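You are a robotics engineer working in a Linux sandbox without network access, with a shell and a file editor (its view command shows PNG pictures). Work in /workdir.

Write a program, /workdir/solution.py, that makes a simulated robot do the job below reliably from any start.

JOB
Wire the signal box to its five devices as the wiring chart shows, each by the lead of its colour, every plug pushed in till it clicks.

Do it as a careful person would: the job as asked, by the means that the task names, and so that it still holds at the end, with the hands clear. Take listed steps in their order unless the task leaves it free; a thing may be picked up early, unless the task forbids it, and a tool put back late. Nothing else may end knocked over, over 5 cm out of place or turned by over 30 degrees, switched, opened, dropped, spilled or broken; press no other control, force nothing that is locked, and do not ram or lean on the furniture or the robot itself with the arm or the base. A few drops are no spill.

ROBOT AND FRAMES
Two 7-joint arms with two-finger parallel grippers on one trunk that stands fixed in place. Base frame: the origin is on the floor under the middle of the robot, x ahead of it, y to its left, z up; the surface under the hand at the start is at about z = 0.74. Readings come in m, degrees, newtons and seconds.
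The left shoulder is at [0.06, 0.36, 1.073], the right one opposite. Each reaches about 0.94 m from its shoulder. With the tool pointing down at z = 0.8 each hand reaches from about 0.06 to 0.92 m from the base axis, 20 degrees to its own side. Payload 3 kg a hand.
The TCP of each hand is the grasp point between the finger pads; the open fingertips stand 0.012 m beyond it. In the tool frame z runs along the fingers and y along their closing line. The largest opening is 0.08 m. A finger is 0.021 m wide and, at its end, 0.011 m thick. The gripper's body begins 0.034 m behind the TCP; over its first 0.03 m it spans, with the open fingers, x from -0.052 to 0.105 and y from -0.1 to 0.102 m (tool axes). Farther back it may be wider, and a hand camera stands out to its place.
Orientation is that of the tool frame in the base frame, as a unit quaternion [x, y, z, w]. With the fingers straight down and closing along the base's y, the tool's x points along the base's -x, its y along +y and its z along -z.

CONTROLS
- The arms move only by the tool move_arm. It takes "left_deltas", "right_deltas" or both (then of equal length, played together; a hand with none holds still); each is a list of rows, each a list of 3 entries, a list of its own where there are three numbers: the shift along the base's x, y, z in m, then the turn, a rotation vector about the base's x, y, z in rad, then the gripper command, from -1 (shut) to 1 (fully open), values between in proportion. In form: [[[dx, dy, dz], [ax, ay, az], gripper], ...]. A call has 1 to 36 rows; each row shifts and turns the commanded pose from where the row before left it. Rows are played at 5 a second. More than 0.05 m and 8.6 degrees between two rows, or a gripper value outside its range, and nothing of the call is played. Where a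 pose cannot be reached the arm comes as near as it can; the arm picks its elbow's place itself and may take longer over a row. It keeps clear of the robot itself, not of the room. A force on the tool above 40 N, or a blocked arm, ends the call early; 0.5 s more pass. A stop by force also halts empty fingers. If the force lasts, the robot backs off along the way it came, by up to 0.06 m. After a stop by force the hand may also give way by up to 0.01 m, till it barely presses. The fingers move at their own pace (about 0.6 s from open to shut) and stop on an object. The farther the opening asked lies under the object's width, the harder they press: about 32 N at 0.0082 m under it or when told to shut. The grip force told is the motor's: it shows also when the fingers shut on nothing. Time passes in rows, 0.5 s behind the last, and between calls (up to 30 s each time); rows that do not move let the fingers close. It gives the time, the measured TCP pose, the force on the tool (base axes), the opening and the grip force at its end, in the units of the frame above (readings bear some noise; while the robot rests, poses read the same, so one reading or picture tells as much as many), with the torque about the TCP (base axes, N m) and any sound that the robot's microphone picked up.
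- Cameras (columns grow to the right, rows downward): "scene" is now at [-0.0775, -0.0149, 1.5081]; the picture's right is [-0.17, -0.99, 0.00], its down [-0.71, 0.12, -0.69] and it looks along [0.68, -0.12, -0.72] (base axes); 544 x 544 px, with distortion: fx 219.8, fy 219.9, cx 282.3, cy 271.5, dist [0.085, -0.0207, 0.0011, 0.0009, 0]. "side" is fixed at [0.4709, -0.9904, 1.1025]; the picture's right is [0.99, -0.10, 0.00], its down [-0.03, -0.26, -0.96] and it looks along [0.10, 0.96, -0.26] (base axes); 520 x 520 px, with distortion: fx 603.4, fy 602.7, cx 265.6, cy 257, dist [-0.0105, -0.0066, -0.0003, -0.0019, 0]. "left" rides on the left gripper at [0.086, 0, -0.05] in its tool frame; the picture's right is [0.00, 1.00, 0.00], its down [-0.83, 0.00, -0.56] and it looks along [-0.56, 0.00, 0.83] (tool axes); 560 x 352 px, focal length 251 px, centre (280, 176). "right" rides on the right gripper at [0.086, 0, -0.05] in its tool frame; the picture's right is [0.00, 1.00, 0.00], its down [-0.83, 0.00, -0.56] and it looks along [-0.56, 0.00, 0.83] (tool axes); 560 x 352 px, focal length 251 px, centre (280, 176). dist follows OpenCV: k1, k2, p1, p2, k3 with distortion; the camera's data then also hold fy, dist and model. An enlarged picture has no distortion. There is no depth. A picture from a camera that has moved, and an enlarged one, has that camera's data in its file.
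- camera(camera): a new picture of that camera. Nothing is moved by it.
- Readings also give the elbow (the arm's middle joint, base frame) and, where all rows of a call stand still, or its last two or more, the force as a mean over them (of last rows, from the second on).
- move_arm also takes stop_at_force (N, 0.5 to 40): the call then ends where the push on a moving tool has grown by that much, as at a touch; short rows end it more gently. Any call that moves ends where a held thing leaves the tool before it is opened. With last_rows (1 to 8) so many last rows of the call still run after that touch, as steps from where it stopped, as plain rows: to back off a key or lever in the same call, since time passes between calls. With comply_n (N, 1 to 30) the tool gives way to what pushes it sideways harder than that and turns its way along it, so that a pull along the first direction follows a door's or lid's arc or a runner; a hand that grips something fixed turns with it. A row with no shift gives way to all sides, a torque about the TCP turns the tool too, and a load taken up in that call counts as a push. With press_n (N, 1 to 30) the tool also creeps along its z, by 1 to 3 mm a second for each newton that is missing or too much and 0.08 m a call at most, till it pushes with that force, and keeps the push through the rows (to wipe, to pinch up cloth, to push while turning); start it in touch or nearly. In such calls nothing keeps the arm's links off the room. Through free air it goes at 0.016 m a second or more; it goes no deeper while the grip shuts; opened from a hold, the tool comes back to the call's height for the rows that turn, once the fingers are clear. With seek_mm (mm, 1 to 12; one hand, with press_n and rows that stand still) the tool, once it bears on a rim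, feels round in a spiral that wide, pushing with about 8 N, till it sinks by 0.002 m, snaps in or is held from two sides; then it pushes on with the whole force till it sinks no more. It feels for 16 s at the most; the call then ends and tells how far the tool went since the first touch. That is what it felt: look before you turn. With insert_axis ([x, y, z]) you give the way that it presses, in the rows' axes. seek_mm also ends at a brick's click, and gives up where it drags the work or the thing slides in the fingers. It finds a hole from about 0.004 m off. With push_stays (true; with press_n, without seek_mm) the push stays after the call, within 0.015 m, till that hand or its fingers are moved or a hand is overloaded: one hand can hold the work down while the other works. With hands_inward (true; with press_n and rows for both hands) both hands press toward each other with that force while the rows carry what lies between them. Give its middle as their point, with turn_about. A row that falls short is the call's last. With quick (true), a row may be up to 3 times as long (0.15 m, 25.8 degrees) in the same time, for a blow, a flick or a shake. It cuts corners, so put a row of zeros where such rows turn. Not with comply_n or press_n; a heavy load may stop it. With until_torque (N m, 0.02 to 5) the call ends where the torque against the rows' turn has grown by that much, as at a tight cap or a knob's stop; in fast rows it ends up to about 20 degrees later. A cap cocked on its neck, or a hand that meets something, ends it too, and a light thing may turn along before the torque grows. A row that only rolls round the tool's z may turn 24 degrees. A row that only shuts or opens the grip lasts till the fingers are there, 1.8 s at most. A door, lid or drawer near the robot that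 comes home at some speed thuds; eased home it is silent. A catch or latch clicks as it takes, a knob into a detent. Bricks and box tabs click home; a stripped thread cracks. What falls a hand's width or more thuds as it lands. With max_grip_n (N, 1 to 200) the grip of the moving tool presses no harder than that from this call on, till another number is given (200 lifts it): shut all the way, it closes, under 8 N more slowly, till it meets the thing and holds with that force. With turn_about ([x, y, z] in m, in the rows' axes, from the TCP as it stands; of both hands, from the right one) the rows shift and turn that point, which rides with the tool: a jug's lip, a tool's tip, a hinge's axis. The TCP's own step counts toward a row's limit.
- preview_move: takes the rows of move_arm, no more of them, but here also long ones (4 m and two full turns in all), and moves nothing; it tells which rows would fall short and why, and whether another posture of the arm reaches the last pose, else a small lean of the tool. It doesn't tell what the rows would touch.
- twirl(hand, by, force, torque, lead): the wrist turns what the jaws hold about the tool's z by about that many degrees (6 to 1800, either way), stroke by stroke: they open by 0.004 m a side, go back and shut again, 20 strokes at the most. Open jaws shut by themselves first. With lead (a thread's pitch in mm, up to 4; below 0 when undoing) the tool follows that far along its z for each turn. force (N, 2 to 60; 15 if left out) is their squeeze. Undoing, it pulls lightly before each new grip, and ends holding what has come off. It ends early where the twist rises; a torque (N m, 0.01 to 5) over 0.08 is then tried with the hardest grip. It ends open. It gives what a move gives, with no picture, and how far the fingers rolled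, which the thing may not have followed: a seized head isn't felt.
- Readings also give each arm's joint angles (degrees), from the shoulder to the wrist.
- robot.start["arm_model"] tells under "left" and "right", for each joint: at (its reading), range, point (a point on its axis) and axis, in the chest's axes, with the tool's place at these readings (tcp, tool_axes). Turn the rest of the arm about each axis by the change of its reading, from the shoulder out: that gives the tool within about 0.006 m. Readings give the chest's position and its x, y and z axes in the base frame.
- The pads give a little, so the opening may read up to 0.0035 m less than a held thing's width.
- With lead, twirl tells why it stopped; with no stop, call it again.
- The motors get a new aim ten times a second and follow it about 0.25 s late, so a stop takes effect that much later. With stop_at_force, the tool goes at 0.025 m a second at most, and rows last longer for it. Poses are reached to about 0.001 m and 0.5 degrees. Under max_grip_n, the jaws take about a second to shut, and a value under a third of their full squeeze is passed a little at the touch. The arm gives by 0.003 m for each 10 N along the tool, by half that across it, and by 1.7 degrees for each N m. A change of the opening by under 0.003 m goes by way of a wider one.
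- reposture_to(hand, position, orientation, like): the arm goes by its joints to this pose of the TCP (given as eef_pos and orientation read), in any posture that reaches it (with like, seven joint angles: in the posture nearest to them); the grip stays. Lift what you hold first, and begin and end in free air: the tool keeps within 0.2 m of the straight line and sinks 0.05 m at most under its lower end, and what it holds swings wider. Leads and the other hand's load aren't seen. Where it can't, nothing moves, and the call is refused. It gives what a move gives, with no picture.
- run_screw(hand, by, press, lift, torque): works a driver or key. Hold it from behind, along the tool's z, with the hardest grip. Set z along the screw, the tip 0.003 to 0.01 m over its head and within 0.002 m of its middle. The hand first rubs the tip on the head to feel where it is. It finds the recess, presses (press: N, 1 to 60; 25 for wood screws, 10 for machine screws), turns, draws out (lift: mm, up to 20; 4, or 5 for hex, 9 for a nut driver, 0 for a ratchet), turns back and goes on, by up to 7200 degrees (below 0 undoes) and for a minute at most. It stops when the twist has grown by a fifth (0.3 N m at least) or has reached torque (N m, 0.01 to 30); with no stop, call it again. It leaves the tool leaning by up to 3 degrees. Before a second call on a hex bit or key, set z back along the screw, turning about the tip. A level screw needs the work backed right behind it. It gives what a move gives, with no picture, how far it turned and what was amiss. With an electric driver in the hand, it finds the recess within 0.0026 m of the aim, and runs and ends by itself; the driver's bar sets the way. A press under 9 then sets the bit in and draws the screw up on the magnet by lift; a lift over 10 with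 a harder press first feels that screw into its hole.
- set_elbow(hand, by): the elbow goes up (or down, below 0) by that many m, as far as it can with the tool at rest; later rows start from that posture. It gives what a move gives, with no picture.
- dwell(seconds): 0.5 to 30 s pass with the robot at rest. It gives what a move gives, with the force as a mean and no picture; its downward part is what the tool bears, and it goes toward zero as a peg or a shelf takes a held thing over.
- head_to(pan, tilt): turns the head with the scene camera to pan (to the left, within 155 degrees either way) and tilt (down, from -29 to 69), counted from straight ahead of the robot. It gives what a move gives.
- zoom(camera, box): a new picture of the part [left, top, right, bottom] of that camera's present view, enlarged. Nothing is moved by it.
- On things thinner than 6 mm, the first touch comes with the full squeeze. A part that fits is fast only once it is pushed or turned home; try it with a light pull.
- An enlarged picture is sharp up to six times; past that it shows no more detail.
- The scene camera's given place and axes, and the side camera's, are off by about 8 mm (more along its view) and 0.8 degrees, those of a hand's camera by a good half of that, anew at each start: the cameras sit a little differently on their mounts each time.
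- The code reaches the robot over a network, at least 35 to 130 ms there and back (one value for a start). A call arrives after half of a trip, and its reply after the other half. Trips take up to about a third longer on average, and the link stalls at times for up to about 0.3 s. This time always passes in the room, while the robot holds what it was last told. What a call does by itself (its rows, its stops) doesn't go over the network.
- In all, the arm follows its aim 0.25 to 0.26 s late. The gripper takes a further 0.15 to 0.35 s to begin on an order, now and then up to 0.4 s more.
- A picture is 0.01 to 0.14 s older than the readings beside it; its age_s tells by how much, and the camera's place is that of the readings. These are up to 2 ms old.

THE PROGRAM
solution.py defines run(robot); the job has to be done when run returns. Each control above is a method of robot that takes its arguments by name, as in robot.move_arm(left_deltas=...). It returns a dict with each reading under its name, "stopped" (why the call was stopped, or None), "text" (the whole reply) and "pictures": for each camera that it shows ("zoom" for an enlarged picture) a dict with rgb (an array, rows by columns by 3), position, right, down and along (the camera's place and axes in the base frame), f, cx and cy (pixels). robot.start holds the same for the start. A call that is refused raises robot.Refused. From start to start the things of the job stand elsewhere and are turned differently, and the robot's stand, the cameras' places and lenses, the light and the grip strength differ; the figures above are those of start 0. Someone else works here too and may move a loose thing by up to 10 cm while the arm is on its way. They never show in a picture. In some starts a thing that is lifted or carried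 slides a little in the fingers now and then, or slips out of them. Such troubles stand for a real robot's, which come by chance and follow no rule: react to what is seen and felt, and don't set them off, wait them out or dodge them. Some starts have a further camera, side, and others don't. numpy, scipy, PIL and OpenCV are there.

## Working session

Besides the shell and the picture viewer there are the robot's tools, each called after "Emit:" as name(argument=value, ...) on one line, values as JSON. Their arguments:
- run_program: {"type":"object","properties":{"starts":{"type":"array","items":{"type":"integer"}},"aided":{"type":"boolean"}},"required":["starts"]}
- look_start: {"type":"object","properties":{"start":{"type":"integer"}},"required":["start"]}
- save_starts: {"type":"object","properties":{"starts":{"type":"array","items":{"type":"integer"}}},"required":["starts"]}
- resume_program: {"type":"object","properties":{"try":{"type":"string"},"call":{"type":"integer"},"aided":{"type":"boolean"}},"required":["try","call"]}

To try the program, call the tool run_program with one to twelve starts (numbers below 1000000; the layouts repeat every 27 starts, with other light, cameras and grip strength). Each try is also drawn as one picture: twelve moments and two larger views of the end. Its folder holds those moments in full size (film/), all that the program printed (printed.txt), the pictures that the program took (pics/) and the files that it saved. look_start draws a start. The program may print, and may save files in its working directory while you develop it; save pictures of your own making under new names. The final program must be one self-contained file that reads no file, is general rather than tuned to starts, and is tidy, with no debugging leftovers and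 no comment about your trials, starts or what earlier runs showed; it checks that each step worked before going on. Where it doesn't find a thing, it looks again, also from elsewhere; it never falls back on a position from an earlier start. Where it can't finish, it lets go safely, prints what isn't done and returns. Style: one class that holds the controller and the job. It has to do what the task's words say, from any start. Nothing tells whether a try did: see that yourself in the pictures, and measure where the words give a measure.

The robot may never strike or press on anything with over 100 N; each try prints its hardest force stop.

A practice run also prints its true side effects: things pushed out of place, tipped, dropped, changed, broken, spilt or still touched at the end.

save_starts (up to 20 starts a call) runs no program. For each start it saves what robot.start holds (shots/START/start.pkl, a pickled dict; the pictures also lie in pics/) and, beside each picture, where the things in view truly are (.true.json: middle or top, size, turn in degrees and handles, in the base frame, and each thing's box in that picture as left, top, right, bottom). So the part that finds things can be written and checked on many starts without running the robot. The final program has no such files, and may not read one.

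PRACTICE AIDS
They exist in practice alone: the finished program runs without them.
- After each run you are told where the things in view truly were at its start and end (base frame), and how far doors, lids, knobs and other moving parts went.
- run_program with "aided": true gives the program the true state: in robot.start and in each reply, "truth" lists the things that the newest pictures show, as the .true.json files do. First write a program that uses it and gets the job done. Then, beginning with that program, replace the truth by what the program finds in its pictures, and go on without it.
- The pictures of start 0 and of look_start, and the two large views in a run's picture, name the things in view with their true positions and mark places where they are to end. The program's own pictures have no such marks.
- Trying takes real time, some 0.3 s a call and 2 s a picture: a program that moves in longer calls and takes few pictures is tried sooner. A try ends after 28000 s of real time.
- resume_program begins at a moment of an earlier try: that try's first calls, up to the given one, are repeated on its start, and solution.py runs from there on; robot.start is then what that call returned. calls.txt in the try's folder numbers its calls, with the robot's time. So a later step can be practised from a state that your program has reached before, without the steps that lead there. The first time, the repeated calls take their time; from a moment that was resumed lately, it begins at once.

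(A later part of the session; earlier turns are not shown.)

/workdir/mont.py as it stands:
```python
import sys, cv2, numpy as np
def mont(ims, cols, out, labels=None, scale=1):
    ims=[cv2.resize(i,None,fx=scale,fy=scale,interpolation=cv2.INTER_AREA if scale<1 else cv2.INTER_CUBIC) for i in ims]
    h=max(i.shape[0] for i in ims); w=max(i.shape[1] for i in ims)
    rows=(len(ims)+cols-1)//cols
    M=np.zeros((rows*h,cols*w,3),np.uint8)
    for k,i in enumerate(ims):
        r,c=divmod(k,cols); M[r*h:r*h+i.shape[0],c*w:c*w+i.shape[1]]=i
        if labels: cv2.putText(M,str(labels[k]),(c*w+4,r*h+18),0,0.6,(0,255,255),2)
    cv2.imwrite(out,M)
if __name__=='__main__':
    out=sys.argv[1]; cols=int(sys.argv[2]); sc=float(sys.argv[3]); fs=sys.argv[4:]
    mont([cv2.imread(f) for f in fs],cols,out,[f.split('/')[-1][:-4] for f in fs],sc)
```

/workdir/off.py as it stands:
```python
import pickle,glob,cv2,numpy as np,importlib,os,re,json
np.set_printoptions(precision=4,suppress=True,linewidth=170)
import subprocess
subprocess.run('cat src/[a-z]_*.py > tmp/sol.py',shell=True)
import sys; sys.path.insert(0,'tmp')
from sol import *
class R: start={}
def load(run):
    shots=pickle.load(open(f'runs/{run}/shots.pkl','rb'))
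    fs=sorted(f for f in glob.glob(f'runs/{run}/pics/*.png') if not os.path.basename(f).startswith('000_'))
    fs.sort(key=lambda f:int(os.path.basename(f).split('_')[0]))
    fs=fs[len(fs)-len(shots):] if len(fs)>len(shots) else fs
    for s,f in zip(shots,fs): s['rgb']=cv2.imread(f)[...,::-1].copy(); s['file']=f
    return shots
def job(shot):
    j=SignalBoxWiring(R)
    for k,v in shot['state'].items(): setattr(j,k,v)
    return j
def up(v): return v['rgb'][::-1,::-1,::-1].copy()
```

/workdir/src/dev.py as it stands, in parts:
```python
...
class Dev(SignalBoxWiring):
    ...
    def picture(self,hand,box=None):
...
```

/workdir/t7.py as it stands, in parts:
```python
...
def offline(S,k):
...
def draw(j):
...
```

```bash
cd /workdir && cut -c1-200 runs/009_start6/log.txt | head -120
```

```text
  35.5 survey #14 seated 0 g(-283,-318,-93) g(-261,202,87) y(-24,-246,-90) y(-23,274,90) w(-209,-378,-91) w(-145,134,92) b(-124,-286,-89) b(-132,235,90) r(-182,-230,-82) r(-229,287,93) j3 28 22
  48.9 touch_down (True, 'dz 0.1', 0)
  57.0 rake ('left', [-18.5, 144.9, 15.6, 0.0, 0.0, 30.0], np.float64(0.107))
  59.4 survey #16 seated 0 g(-283,-318,-93) g(-265,202,88) y(-31,-231,-77) y(-71,260,60) w(-209,-379,-93) w(-244,135,104) b(-129,-286,-90) b(-137,235,87) r(-183,-225,-79) r(-232,287,79) j3 15 24
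  73.8 touch_down (True, 'dz 0.5', 0)
  81.5 rake ('right', [-29.3, -174.0, 15.6, 0.0, 0.0, 30.0], np.float64(0.096))
  84.1 survey #18 seated 0 g(-283,-318,-93) g(-265,202,87) y(-110,-245,-70) y(-69,263,65) w(-209,-379,-93) w(-243,135,103) b(-130,-286,-84) b(-137,235,87) r(-183,-225,-79) r(-232,287,78) j3 16 11
  91.7 close_look ('right', 'yellow', [-110.2, -245.3, 8.5, 289.6, 0.0], [-0.4, 1.2, 0.0, 0.7, 0.0])
  96.0 touch_down (True, 'dz 5.1', np.float64(0.005))
  97.1 pick_up ([1.36, -12.0, 0.039, 0.005], [-28.7, 0.0, 26.0], 0.0153)
 102.5 carry (True, 0.0153, [0.3, 0.7, -0.2])
 109.6   push the right tool went since the first touch: [0.0087, 0.0002, 0.0002] heard: snap stopped in row 5 (right hand): it sank and bears again, or is held from two sides; the commanded pose is n
 112.5 is_fast (True, [-28.3, -259.1, 51.8, -0.2, -0.3, 24.6], [9.5, 0.6, -3.1])
 112.5 push_home (True, np.float64(-0.2598), [-3.8, 0.7, 0.4, -0.2, -0.3, -0.4], 0.0152)
 118.5 survey #21 seated 1 g(-283,-318,-93) g(-265,202,88) y(-87,190,75) w(-209,-379,-93) w(-244,134,104) b(-124,-285,-91) b(-138,234,87) r(-183,-225,-79) r(-232,287,78) j3 16 12
 125.2 close_look ('left', 'yellow', [-87.5, 190.8, 8.5, 75.8, 0.0], [-0.2, -1.8, 0.0, -0.8, 0.0])
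 130.2 touch_down (True, 'dz 1.3', np.float64(0.0))
 131.6 pick_up ([0.64, -24.0, 0.045, 0.0], [-29.2, -0.0, 22.3], 0.0149)
 136.1 carry (True, 0.0149, [0.3, 0.7, -0.3])
 143.3   push the left tool went since the first touch: [0.0087, 0.0, 0.0004] heard: snap stopped in row 5 (left hand): it sank and bears again, or is held from two sides; the commanded pose is now th
 145.2 is_fast (True, [-27.2, 45.8, 48.7, 0.2, 0.1, 24.1], [6.4, 0.7, -1.3])
 145.2 push_home (True, np.float64(0.0459), [-3.8, -0.1, 0.7, 0.2, 0.1, -0.6], 0.0149)
 151.4 survey #24 seated 2 g(-283,-318,-93) g(-265,202,88) w(-209,-385,-96) w(-243,135,95) b(-124,-285,-90) b(-137,234,87) r(-183,-225,-78) r(-232,286,78) j3 26 11
 158.6 close_look ('left', 'blue', [-138.0, 234.8, 8.5, 87.0, 0.0], [0.9, -2.5, 0.0, 0.0, 0.0])
 163.6 touch_down (True, 'dz 0.6', np.float64(0.0))
 164.9 pick_up ([0.0, 0.0, 0.034, 0.0], [-30.1, 0.0, 22.4], 0.0151)
 170.4 carry (True, 0.0151, [-0.1, -0.4, -0.5])
 178.3   push the left tool went since the first touch: [0.0087, 0.0003, 0.0004] heard: snap stopped in row 5 (left hand): it sank and bears again, or is held from two sides; the commanded pose is now
 180.2 is_fast (True, [-27.6, 260.2, 48.3, 0.1, 0.3, 24.1], [3.8, -0.3, -0.5])
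 180.2 push_home (True, np.float64(0.2597), [-3.4, 0.5, 0.7, 0.1, 0.3, -0.8], 0.0151)
 186.8 survey #27 seated 3 g(-283,-318,-93) g(-265,202,88) w(-209,-384,-95) w(-243,135,96) b(-138,-185,-79) r(-184,-225,-78) r(-232,286,78) j3 17 11
 195.1 close_look ('right', 'blue', [-138.8, -185.2, 8.5, 280.5, 0.0], [-0.8, 1.4, 0.0, 1.5, 0.0])
 199.4 touch_down (True, 'dz 8.0', np.float64(0.005))
 200.5 pick_up ([1.2, 0.0, 0.034, 0.005], [-26.7, 0.0, 29.0], 0.0151)
 205.7 carry (True, 0.0151, [-0.3, 0.8, -0.4])
 213.9   push the right tool went since the first touch: [0.0066, 0.0004, 0.0] heard: snap stopped in row 5 (right hand): it sank and bears again, or is held from two sides; the commanded pose is now 
 216.8 is_fast (True, [-25.0, -45.2, 56.0, -0.6, -1.2, 23.3], [8.0, 1.6, -2.2])
 216.8 push_home (True, np.float64(-0.0459), [-1.1, 0.8, 1.0, -0.6, -1.2, -1.6], 0.0151)
 222.7 survey #30 seated 4 g(-283,-318,-93) g(-265,202,87) w(-209,-384,-96) w(-243,134,94) r(-184,-225,-78) r(-232,286,78) j3 18 -8
 230.8 close_look ('right', 'red', [-184.0, -225.1, 8.5, 282.0, 0.0], [-1.4, 1.7, 0.0, 0.0, 0.0])
 235.1 touch_down (True, 'dz 5.6', np.float64(0.005))
 236.3 pick_up ([1.2, 0.0, 0.034, 0.005], [-28.2, -0.0, 26.7], 0.0153)
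 241.4 carry (True, 0.0153, [-0.2, 0.0, -0.7])
 249.5   push the right tool went since the first touch: [0.0067, 0.0004, 0.0008] heard: snap stopped in row 5 (right hand): it sank and bears again, or is held from two sides; the commanded pose is n
 251.5 is_fast (True, [-25.7, -174.0, 53.7, -0.6, -0.6, 22.7], [6.2, 1.9, -1.6])
 251.5 push_home (True, np.float64(-0.1748), [-1.4, 0.8, 1.4, -0.6, -0.6, -2.2], 0.0153)
 257.4 survey #33 seated 5 g(-283,-318,-93) g(-265,202,87) w(-208,-389,-108) w(-217,108,116) r(-241,247,91) j3 17 0
 264.2 close_look ('left', 'red', [-241.8, 247.2, 8.5, 91.5, 0.0], [0.1, -2.7, 0.0, -2.2, 0.0])
 269.2 touch_down (True, 'dz 0.6', np.float64(0.0))
 270.9 pick_up ([0.64, -24.0, 0.045, 0.0], [-29.4, 0.0, 21.8], 0.0152)
 276.5 carry (True, 0.0152, [-3.8, 0.5, -0.7])
 278.3 push_home (False, np.float64(-0.0919), [-20.7, -1.0, 10.3, -0.4, -0.0, 0.0], 0.0152)
 281.5 carry (True, 0.0152, [0.7, 1.1, 0.5])
 286.2 lay_down ('left', [-220.0, -141.9, 15.3, 0.0, 0.0, 25.0])
 290.5 survey #36 seated 5 g(-283,-318,-93) g(-265,202,87) w(-208,-389,-109) w(-215,112,115) r(-207,-138,-4) j3 -16 0
 297.4 close_look ('right', 'red', [-207.8, -139.0, 8.5, -4.5, 0.0], [0.5, -0.5, 0.0, 0.0, 0.0])
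 302.2 touch_down (True, 'dz 1.0', np.float64(0.0))
 303.4 pick_up ([0.0, 0.0, 0.034, 0.0], [-30.1, 0.0, 22.8], 0.0152)
 306.7 carry (True, 0.0152, [-0.1, 0.1, -0.8])
 314.4   push the right tool went since the first touch: [0.0088, -0.0001, -0.0001] heard: snap stopped in row 5 (right hand): it sank and bears again, or is held from two sides; the commanded pose is
 316.4 is_fast (True, [-22.9, -91.8, 47.4, 0.2, 0.2, 24.8], [6.2, 1.8, -1.2])
 316.4 push_home (True, np.float64(-0.0919), [1.6, 0.1, -0.4, 0.2, 0.2, -0.4], 0.0152)
 323.9 survey #39 seated 6 g(-283,-318,-93) g(-265,202,87) w(-208,-389,-110) w(-216,112,114) j3 -16 11
 333.2 close_look ('right', 'white', [-208.6, -389.5, 8.5, 249.8, 0.0], [-0.8, 0.8, 0.0, 0.0, 0.0])
 338.3 touch_down (True, 'dz 1.0', np.float64(0.0))
 339.6 pick_up ([0.0, 0.0, 0.034, 0.0], [-29.2, -0.0, 22.1], 0.0151)
 346.0 carry (True, 0.0152, [0.2, -0.2, -0.6])
 353.6   push the right tool went since the first touch: [0.0088, 0.0, 0.0004] heard: snap stopped in row 5 (right hand): it sank and bears again, or is held from two sides; the commanded pose is now 
 355.5 is_fast (True, [-24.0, -344.5, 48.5, -0.1, 0.2, 23.7], [6.1, 0.5, -2.6])
 355.5 push_home (True, np.float64(-0.3446), [-0.8, 0.1, 0.7, -0.1, 0.2, -1.2], 0.0151)
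 362.9 survey #42 seated 7 g(-283,-318,-93) g(-265,202,87) w(-218,82,91) j3 -16 16
 370.1 close_look ('left', 'white', [-218.2, 82.0, 8.5, 91.4, 0.0], [0.6, -3.5, 0.0, 0.0, 0.0])
 374.4 touch_down (True, 'dz 5.5', np.float64(0.005))
 375.6 pick_up ([1.2, 0.0, 0.034, 0.005], [-28.5, 0.0, 26.5], 0.0148)
 381.4 carry (True, 0.0148, [0.0, 0.1, 0.4])
 389.2   push the left tool went since the first touch: [0.0064, 0.0003, 0.0007] heard: snap stopped in row 5 (left hand): it sank and bears again, or is held from two sides; the commanded pose is now
 392.1 is_fast (True, [-27.3, 0.3, 53.1, -0.1, 0.5, 22.8], [8.4, -1.5, -2.5])
 392.1 push_home (True, np.float64(0.0), [-2.9, 0.3, 0.8, -0.1, 0.5, -1.7], 0.0147)
 398.2 survey #45 seated 8 g(-283,-318,-93) g(-265,202,87) j3 -24 15
 406.6 close_look ('left', 'green', [-265.8, 202.5, 8.5, 87.8, 0.0], [-0.1, -2.3, 0.0, 0.0, 0.0])
 411.4 touch_down (True, 'dz 1.1', np.float64(0.0))
 412.5 pick_up ([0.0, 0.0, 0.034, 0.0], [-29.8, -0.0, 22.5], 0.0149)
 418.1 carry (True, 0.0149, [-0.8, -0.8, -0.5])
 425.6   push the left tool went since the first touch: [0.0086, 0.0003, 0.0005] heard: snap stopped in row 5 (left hand): it sank and bears again, or is held from two sides; the commanded pose is now
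 427.5 is_fast (True, [-26.7, 175.5, 48.2, -0.0, -0.1, 24.5], [5.6, 0.7, -1.7])
 427.5 push_home (True, np.float64(0.1749), [-2.7, 0.6, 0.4, -0.0, -0.1, -0.5], 0.0149)
 434.4 survey #48 seated 9 g(-280,-233,-102) j3 -5 14
 434.4   no reach {'right': ([-279.3, -230.4, 15.3, -102.0, 0.0, 25.0], [-21.0, 91.9, 46.8, 0.0, 0.0, 25.0])}
 441.2 close_look ('left', 'green', [-280.1, -233.8, 8.5, 258.0, 0.0], [-0.6, 1.9, 0.0, 0.0, 0.0])
 446.2 touch_down (True, 'dz 0.2', np.float64(0.0))
 447.4 pick_up ([0.0, 0.0, 0.034, 0.0], [-31.2, -0.0, 22.3], 0.015)
 453.6 carry (True, 0.015, [0.6, 0.3, -0.8])
 461.1   push the left tool went since the first touch: [0.009, 0.0003, 0.0001] heard: snap stopped in row 5 (left hand): it sank and bears again, or is held from two sides; the commanded pose is now 
 463.1 is_fast (True, [-27.1, 92.4, 47.3, -0.1, 0.2, 24.7], [3.3, -0.7, -0.6])
 463.1 push_home (True, np.float64(0.0919), [-1.9, 0.5, 0.3, -0.1, 0.2, -0.4], 0.015)
 468.5 survey #51 seated 10  j3 -44 14
```

View /workdir/runs/009_start6/film.png

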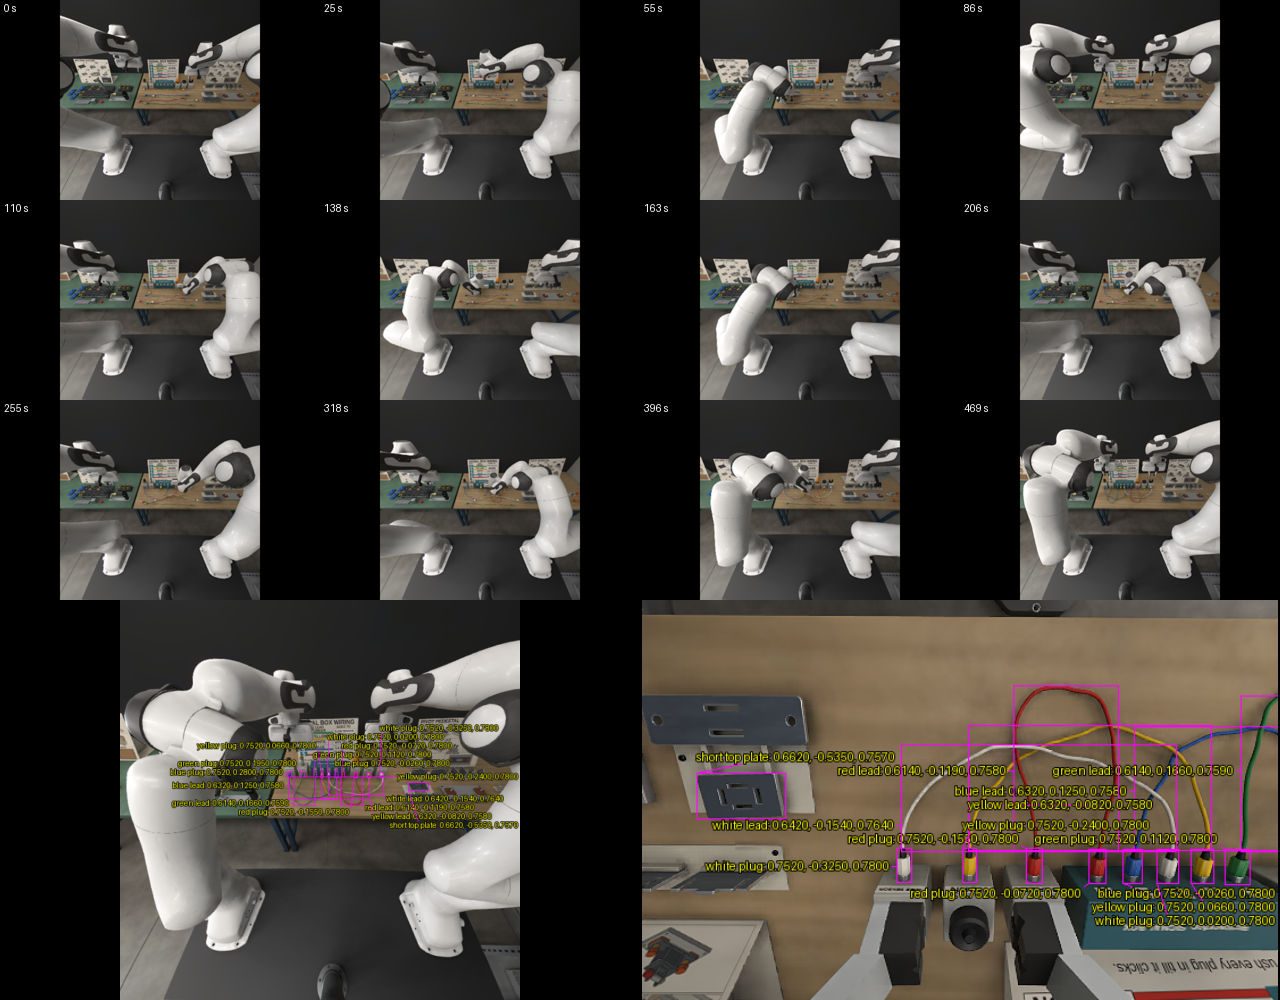

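```bash
cd /workdir && cat > lg.sh <<'EOF'
# compact log view
sed -e 's/np.float64//g; s/the \(left\|right\) tool went since the first touch: //; s/stopped in row.*//; s/\.0\([],]\)/\1/g; s/, /,/g' runs/$1/log.txt | grep -v "is_fast (True\|carry (True\|touch_down (True" | cut -c1-${2:-170}
EOF
sh lg.sh 009_start20 | head -70; grep -n -i "force" runs/009_start6/calls.txt | head -5; head -30 runs/009_start6/calls.txt | tail -5
```

```text
  38.8 survey #14 seated 0 g(-285,-258,-93) g(-265,263,88) y(-91,-247,-83) y(-171,263,87) w(-215,-333,-90) w(-223,189,92) b(-47,-395,-82) b(-119,122,99) r(-186,-235,-96) 
  59.9 rake ('right',[-39,-343,15.6,0,0,30],(0.086))
  62.3 survey #16 seated 0 g(-285,-258,-93) g(-265,263,88) y(-121,-248,-96) y(-175,264,97) w(-244,-332,-96) w(-223,189,92) b(-135,-397,-100) b(-121,120,99) r(-187,-234,-9
  72.9 close_look ('left','blue',[-121.3,120.4,8.5,99,0],[0.7,-1.1,0,0,0])
  78.6 pick_up ([1.2,0,0.034,0.005],[-28.6,-0,27.2],0.015)
  92.3   push [0.0088,0.0003,0.0006] heard: snap 
  94.3 push_home (True,(0.26),[-0.4,-0,0.1,0.4,0.4,-1.1],0.015)
  98.6      move not ok travel {'left': [12.1,85.9,-136.5,0,0.3,41],'right': [-58,-222.6,17.4,0.4,-0.4,15.5]} 
  99.6      move not ok travel {'left': [12.1,87.8,-136.4,0.2,0.4,41],'right': [-48.9,-185.1,15.8,0.4,-0.1,12.7]} 
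 104.4 reposture ('left',[-140,170,310,0,0,-18],[-0.1,0.2,0,0.1,-0.2,0.1])
 108.9 reposture ('right',[-140,-270,310,0,0,-18],[0.1,-0.4,0,-0,-0.2,0.1])
 108.9 survey #19 seated 1 g(-285,-258,-93) g(-265,263,88) y(-155,-176,-88) y(-186,328,109) w(-244,-332,-96) w(-222,189,93) b(-140,-207,-84) r(-183,-235,-96) r(-119,281,8
 123.7      move not ok feel {'left': [38.6,-0.4,1.7,-0.1,0,-0]} 
 126.1 rake ('left',[-110.8,230.7,15.6,0,0,30],0.05)
 129.8 survey #21 seated 1 g(-285,-258,-93) g(-265,263,88) y(-155,-176,-89) y(-187,329,109) w(-244,-332,-96) w(-229,188,95) b(-140,-207,-84) r(-183,-235,-96) r(-125,283,8
 139.2 close_look ('right','red',[-183.8,-235.4,8.5,264,0],[-0.4,0.5,0,0,0])
 145.6 pick_up ([0,0,0.034,0],[-30.3,0,21.6],0.0153)
 159.7   push [0.0082,0,0.0004] heard: snap 
 161.7 push_home (True,(-0.1751),[1.1,0.9,0.5,0.2,-0.4,-0.7],0.0152)
 167.6 survey #24 seated 2 g(-285,-258,-93) g(-265,263,88) y(-155,-176,-89) y(-187,330,109) w(-244,-332,-96) w(-230,188,96) b(-140,-207,-83) r(-125,278,86) j3 -48 100
 174.7 close_look ('left','red',[-126,278.9,8.5,86.3,0],[0.1,-1.8,0,-2.2,0])
 181.7 pick_up ([1.511,-35,0.046,0],[-29.4,0,21.3],0.0149)
 196.0   push [0.0063,0,0.0006] heard: snap 
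 198.1 push_home (True,(-0.092),[-4.2,0.8,-0.3,0.2,0.4,-0.7],0.0149)
 204.6 survey #27 seated 3 g(-285,-258,-93) g(-265,263,88) y(-194,329,81) w(-243,-331,-90) w(-236,189,81) b(-136,-197,-87) j3 -16 77
 212.2 close_look ('right','blue',[-137,-197.2,8.5,272.3,0],[0,0,0,0,0])
 215.4 touch_down (False,'dz 16.2',(0.005))
 215.4 pick_up ([1.84,24,0.045,0.005],False,0.0451)
 220.0 survey #30 seated 3 g(-285,-258,-93) g(-265,263,88) y(-194,329,81) w(-243,-332,-90) w(-236,190,81) b(-136,-197,-87) j3 -15 75
 227.9 close_look ('right','blue',[-137,-197.5,8.5,272.2,0],[0.5,0.5,0,2.2,0])
 231.2 touch_down (False,'dz 16.0',(0.005))
 231.2 pick_up ([1.84,24,0.045,0.005],False,0.0451)
 235.8 survey #33 seated 3 g(-285,-258,-92) g(-265,263,88) y(-194,329,81) w(-244,-332,-90) w(-235,189,81) b(-137,-197,-88) j3 -15 73
 242.8 close_look ('right','blue',[-137.2,-197.5,8.5,271.5,0],[0.5,0.3,0,1.5,0])
 246.1 touch_down (False,'dz 16.2',(0.005))
 246.1 pick_up ([1.84,24,0.045,0.005],False,0.0451)
 250.9 survey #36 seated 3 g(-285,-258,-93) g(-265,263,90) y(-194,329,81) w(-243,-331,-90) w(-235,189,81) b(-136,-197,-87) j3 -15 71
 257.8 close_look ('right','blue',[-136.8,-197.1,8.5,273,0],[0.5,0,0,0,0])
 261.1 touch_down (False,'dz 16.0',(0.005))
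 261.1 pick_up ([1.84,24,0.045,0.005],False,0.0451)
 265.7 survey #39 seated 3 g(-285,-258,-93) g(-265,263,88) y(-194,329,81) w(-244,-331,-90) w(-236,189,81) b(-136,-196,-88) j3 -15 72
 272.7 close_look ('right','blue',[-137,-197,8.5,271.5,0],[0.7,0,0,2.2,0])
 276.0 touch_down (False,'dz 16.1',(0.005))
 276.0 pick_up ([1.84,24,0.045,0.005],False,0.0451)
 280.6 survey #42 seated 3 g(-285,-258,-92) g(-265,263,88) y(-194,329,81) w(-244,-331,-90) w(-235,189,81) b(-137,-196,-88) j3 -14 74
 288.1 close_look ('right','blue',[-137.3,-196.9,8.5,271.5,0],[1,-0.2,0,3,0])
 291.4 touch_down (False,'dz 16.0',(0.005))
 291.4 pick_up ([1.84,24,0.045,0.005],False,0.0451)
 295.9 survey #45 seated 3 g(-285,-258,-93) g(-265,263,88) y(-194,329,81) w(-243,-332,-90) w(-235,189,81) b(-136,-197,-87) j3 -14 73
 303.6 close_look ('right','blue',[-137,-197.3,8.5,272.2,0],[0.5,0.5,0,2.2,0])
 306.9 touch_down (False,'dz 16.1',(0.005))
 306.9 pick_up ([1.84,24,0.045,0.005],False,0.0451)
 311.4 survey #48 seated 3 g(-285,-258,-92) g(-265,263,88) y(-194,329,81) w(-243,-332,-90) w(-235,189,81) b(-136,-197,-88) j3 -14 73
 318.9 close_look ('right','blue',[-136.8,-197.3,8.5,271.5,0],[0,0,0,1.5,0])
 322.2 touch_down (False,'dz 16.0',(0.005))
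 322.2 pick_up ([1.84,24,0.045,0.005],False,0.0451)
 326.8 survey #51 seated 3 g(-285,-258,-93) g(-265,263,88) y(-194,329,81) w(-243,-331,-90) w(-236,189,81) b(-136,-196,-87) j3 -13 71
 334.6 close_look ('right','blue',[-137,-197,8.5,272.2,0],False)
 334.6 pick_up ([1.84,24,0.045,0.005],False,0.0451)
 339.2 survey #54 seated 3 g(-285,-258,-93) g(-265,263,88) y(-194,329,81) w(-243,-332,-90) w(-236,189,82) b(-136,-197,-89) j3 -13 71
 346.9 close_look ('right','blue',[-137,-197.3,8.5,270.8,0],[0.7,0.5,0,3.7,0])
 350.2 touch_down (False,'dz 16.3',(0.005))
 350.2 pick_up ([1.84,24,0.045,0.005],False,0.0451)
 354.6 survey #57 seated 3 g(-285,-258,-92) g(-265,263,88) y(-194,329,81) w(-243,-332,-90) w(-235,190,81) b(-136,-197,-87) j3 -13 73
 362.1 close_look ('right','blue',[-136.8,-197.1,8.5,272.3,0],[0.2,0.7,0,1.5,0])
 365.4 touch_down (False,'dz 16.1',(0.005))
 365.4 pick_up ([1.84,24,0.045,0.005],False,0.0451)
 370.0 survey #60 seated 3 g(-285,-258,-92) g(-265,263,88) y(-194,329,81) w(-243,-331,-90) w(-235,189,81) b(-136,-197,-87) j3 -13 73
 377.6 close_look ('right','blue',[-136.8,-197.1,8.5,272.2,0],[0.2,0,0,0.7,0])
 380.8 touch_down (False,'dz 16.0',(0.005))
26 32.5 s camera
27 32.8 s zoom
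28 35.5 s move_arm
29 35.6 s zoom
30 35.6 s zoom
```

```bash
cd /workdir && sh lg.sh 009_start23 | grep -v "push \|close_look.*\]\]*)$" | head -80
```

```text
  35.5 survey #14 seated 0 g(-286,-311,-90) g(-290,210,90) y(-68,-287,-124) y(-52,203,76) w(-228,-218,-101) w(-138,297,81) b(-50,-383,-93) b(-130,117,75) r(-110,-403,-96)
  55.9 rake ('left',[-26,32.9,15.6,0,0,30],(0.099))
  58.3 survey #16 seated 0 g(-287,-311,-90) g(-290,210,90) y(-67,-293,-94) y(-59,195,55) w(-228,-218,-101) w(-138,297,81) b(-50,-383,-93) b(-130,117,75) r(-110,-403,-96) 
  78.7 rake ('right',[-35.1,-330.7,15.6,0,0,30],(0.09))
  81.7 survey #18 seated 0 g(-286,-312,-90) g(-290,210,91) y(-141,-300,-96) y(-59,196,54) w(-228,-218,-101) w(-138,297,81) b(-124,-385,-83) b(-139,135,78) r(-140,-400,-76
  98.7 rake ('right',[-115,-329.1,15.6,0,0,30],0.05)
 101.2 survey #20 seated 0 g(-287,-311,-90) g(-290,210,90) y(-179,-299,-103) y(-59,196,54) w(-228,-218,-101) w(-138,297,81) b(-165,-386,-87) b(-139,134,78) r(-183,-396,-7
 114.8 pick_up ([1.2,0,0.034,0.005],[-28.6,-0,27.2],0.0149)
 129.9 push_home (True,(-0.2597),[2.3,1,0.7,-0.3,-0.3,-1.3],0.0149)
 135.9 survey #23 seated 1 g(-286,-311,-90) g(-290,210,90) y(-65,183,63) w(-228,-218,-100) w(-138,297,80) b(-165,-385,-87) b(-139,134,79) r(-182,-399,-87) r(-90,105,73) j
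 144.7 touch_down (False,'dz 32.5',(0.0))
 144.7 pick_up ([0.64,-24,0.045,0],False,0.045)
 148.9 survey #26 seated 1 g(-287,-311,-90) g(-290,210,91) y(-65,183,63) w(-228,-218,-100) w(-138,297,80) b(-166,-385,-87) b(-138,133,79) r(-182,-400,-87) r(-90,105,74) j
 161.4 pick_up ([1.361,-35,0.053,0],[-30.2,0,22.9],0.0149)
 175.6 push_home (True,(0.046),[-6.6,1,0.4,0.1,0.2,-0.5],0.0149)
 181.4 survey #29 seated 2 g(-287,-311,-90) g(-290,210,90) w(-228,-218,-100) w(-138,297,80) b(-166,-386,-87) b(-139,134,79) r(-182,-400,-87) r(-94,108,75) j3 22 -2
 198.2 rake ('left',[-106.8,14.3,15.6,0,0,30],0.05)
 200.6 survey #31 seated 2 g(-287,-311,-90) g(-290,210,90) w(-228,-218,-100) w(-138,297,81) b(-165,-385,-87) b(-139,133,77) r(-182,-396,-90) r(-114,117,66) j3 25 -1
 217.6 rake ('left',[-118.9,69.2,15.6,0,0,30],0.05)
 220.0 survey #33 seated 2 g(-287,-311,-90) g(-291,210,90) w(-228,-218,-100) w(-138,297,78) b(-166,-382,-88) b(-168,137,74) r(-183,-398,-90) r(-156,121,73) j3 66 0
 236.2 pick_up ([0,0,0.034,0],[-30.5,-0,23.5],0.0152)
 251.3 push_home (True,(-0.3445),[3,0.5,0.7,-0.1,0.4,-1.1],0.0152)
 257.1 survey #36 seated 3 g(-287,-311,-90) g(-290,210,90) w(-190,116,93) b(-158,-433,-90) b(-176,85,91) r(-183,-399,-90) r(-155,121,76) j3 67 -86
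 267.7 touch_down (False,'dz 15.1',(0.0))
 267.7 pick_up ([1.361,35,0.053,0],False,0.0521)
 272.3 survey #39 seated 3 g(-286,-312,-90) g(-290,210,90) w(-189,116,93) b(-157,-433,-90) b(-175,85,91) r(-183,-399,-90) r(-155,120,76) j3 68 -86
 283.5 touch_down (False,'dz 15.0',(0.0))
 283.5 pick_up ([1.361,35,0.053,0],False,0.0523)
 288.1 survey #42 seated 3 g(-287,-311,-91) g(-290,210,90) w(-189,116,93) b(-158,-433,-90) b(-175,84,91) r(-182,-399,-90) r(-155,120,76) j3 68 -84
 299.3 touch_down (False,'dz 15.1',(0.0))
 299.3 pick_up ([1.361,35,0.053,0],False,0.052)
 303.7 survey #45 seated 3 g(-287,-311,-90) g(-290,210,90) w(-189,116,93) b(-158,-433,-90) b(-175,85,91) r(-183,-399,-89) r(-155,120,76) j3 68 -85
 314.7 touch_down (False,'dz 14.9',(0.0))
 314.7 pick_up ([1.361,35,0.053,0],False,0.0521)
 319.1 survey #48 seated 3 g(-287,-311,-90) g(-290,210,90) w(-189,116,93) b(-158,-433,-90) b(-176,84,91) r(-183,-399,-89) r(-155,120,77) j3 67 -84
 330.0 touch_down (False,'dz 14.8',(0.0))
 330.0 pick_up ([1.361,35,0.053,0],False,0.0521)
 334.4 survey #51 seated 3 g(-287,-311,-90) g(-290,210,90) w(-189,116,94) b(-158,-433,-90) b(-175,85,91) r(-183,-399,-90) r(-155,120,75) j3 67 -83
 345.5 touch_down (False,'dz 14.7',(0.0))
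 345.5 pick_up ([1.361,35,0.053,0],False,0.0521)
 350.0 survey #54 seated 3 g(-287,-312,-90) g(-290,210,90) w(-189,116,93) b(-158,-433,-90) b(-175,85,91) r(-183,-399,-90) r(-155,120,76) j3 68 -82
 361.0 touch_down (False,'dz 14.3',(0.0))
 361.0 pick_up ([1.361,35,0.053,0],False,0.0521)
 365.6 survey #57 seated 3 g(-287,-311,-90) g(-291,209,90) w(-190,116,93) b(-157,-432,-90) b(-176,84,91) r(-182,-399,-89) r(-155,120,77) j3 112 -80
 376.7 touch_down (False,'dz 14.4',(0.0))
 376.7 pick_up ([1.361,35,0.053,0],False,0.0521)
 381.2 survey #60 seated 3 g(-287,-311,-90) g(-290,210,90) w(-189,116,93) b(-158,-432,-90) b(-175,85,91) r(-183,-399,-90) r(-155,121,76) j3 68 -80
 392.1 touch_down (False,'dz 14.8',(0.0))
 392.1 pick_up ([1.361,35,0.053,0],False,0.0521)
 396.7 survey #63 seated 3 g(-287,-311,-90) g(-290,210,90) w(-190,116,93) b(-157,-433,-90) b(-175,84,90) r(-183,-398,-89) r(-155,120,76) j3 68 -78
 407.5 touch_down (False,'dz 14.3',(0.0))
 407.5 pick_up ([1.361,35,0.053,0],False,0.0521)
 411.8 survey #66 seated 3 g(-286,-311,-90) g(-290,210,90) w(-190,116,93) b(-157,-433,-90) b(-176,85,91) r(-183,-399,-90) r(-155,120,76) j3 66 -77
 423.0 touch_down (False,'dz 13.9',(0.0))
 423.0 pick_up ([1.361,35,0.053,0],False,0.0523)
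 427.5 survey #69 seated 3 g(-287,-311,-90) g(-290,210,90) w(-189,117,93) b(-157,-433,-90) b(-176,85,90) r(-183,-399,-90) r(-155,121,77) j3 68 -76
 438.6 touch_down (False,'dz 14.5',(0.0))
 438.6 pick_up ([1.361,35,0.053,0],False,0.0524)
 443.1 survey #72 seated 3 g(-287,-311,-90) g(-290,210,90) w(-189,116,93) b(-158,-433,-90) b(-175,84,90) r(-183,-399,-90) r(-155,120,77) j3 68 -74
 454.3 touch_down (False,'dz 14.9',(0.0))
 454.3 pick_up ([1.361,35,0.053,0],False,0.0521)
 458.6 survey #75 seated 3 g(-287,-311,-90) g(-290,210,91) w(-189,116,93) b(-158,-433,-90) b(-175,84,91) r(-183,-398,-89) r(-155,120,77) j3 68 -73
 469.6 touch_down (False,'dz 13.3',(0.0))
 469.6 pick_up ([1.361,35,0.053,0],False,0.052)
 474.1 survey #78 seated 3 g(-287,-311,-90) g(-290,210,90) w(-189,116,94) b(-158,-433,-89) b(-176,85,91) r(-183,-399,-90) r(-155,120,77) j3 68 -71
 487.7 pick_up ([1.36,12,0.039,0.005],[-28.6,-0,27.7],0.0149)
 502.7 push_home (True,(-0.1747),[2.1,0.6,0.7,0.1,0.1,-1.6],0.0148)
 508.7 survey #81 seated 4 g(-287,-311,-90) g(-290,210,90) w(-189,114,93) b(-157,-436,-83) b(-176,81,90) r(-150,133,108) j3 67 -60
 529.2 pick_up ([1.36,12,0.039,0.005],False,0.039)
 534.5 survey #84 seated 4 g(-287,-312,-90) g(-291,210,90) w(-197,111,98) b(-158,-434,-81) b(-172,86,90) r(-150,135,108) j3 -61 -65
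 548.9 pick_up ([0.64,-24,0.045,0],[-30.2,0,23.7],0.0152)
 563.7 push_home (True,(-0.0919),[-3.8,0.8,0.6,0.4,0.3,-0.8],0.0152)
 569.8 survey #87 seated 5 g(-287,-311,-90) g(-290,210,90) w(-197,90,96) b(-158,-434,-81) b(-173,84,82) j3 -50 -67
 583.8 pick_up ([0,0,0.034,0],[-30.2,0,22.3],0.0152)
 599.2 push_home (True,(-0.046),[1.5,1.3,0.6,-0.7,-0.3,-0.8],0.0151)
 605.1 survey #90 seated 6 g(-287,-311,-90) g(-290,210,90) w(-195,89,102) b(-175,85,96) j3 -51 -47
 620.1 pick_up ([0,0,0.034,0],[-30.3,0,22.3],0.015)
 635.5 push_home (True,(0.1751),[-0.9,0.4,0.9,0.8,0.5,-1.3],0.015)
 641.2 survey #93 seated 7 g(-283,-230,-103) w(-195,89,102) b(-175,85,96) j3 -74 -45
 641.2   no reach {'right': ([-282.7,-227.4,15.3,-103.5,0,25],[-21,92.2,46.8,0,0,25])}
```

```bash
cd /workdir && cat > v.py <<'EOF'
# v.py run idx...   survey idx -> both views side by side (upright); other idx -> the picture.  m<idx> -> map with plan
from off import *
from mont import mont
from t7 import offline,draw
import sys
ims=[];labs=[]
for a in sys.argv[1:]:
    if 'start' in a: S=load(a); continue
    if a[0]=='m':
        k=int(a[1:]); ims.append(cv2.resize(draw(offline(S,k))[:,100:1100],(560,246),interpolation=cv2.INTER_AREA))
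    else: ims.append(up(S[int(a)]))
    labs.append(a)
mont(ims,min(3,len(ims)),'tmp/a.png',labs)
EOF
python3 v.py 009_start20 28 29 m27 009_start23 37 38 m36 93 m93 -2
```

```text
(no output)
```

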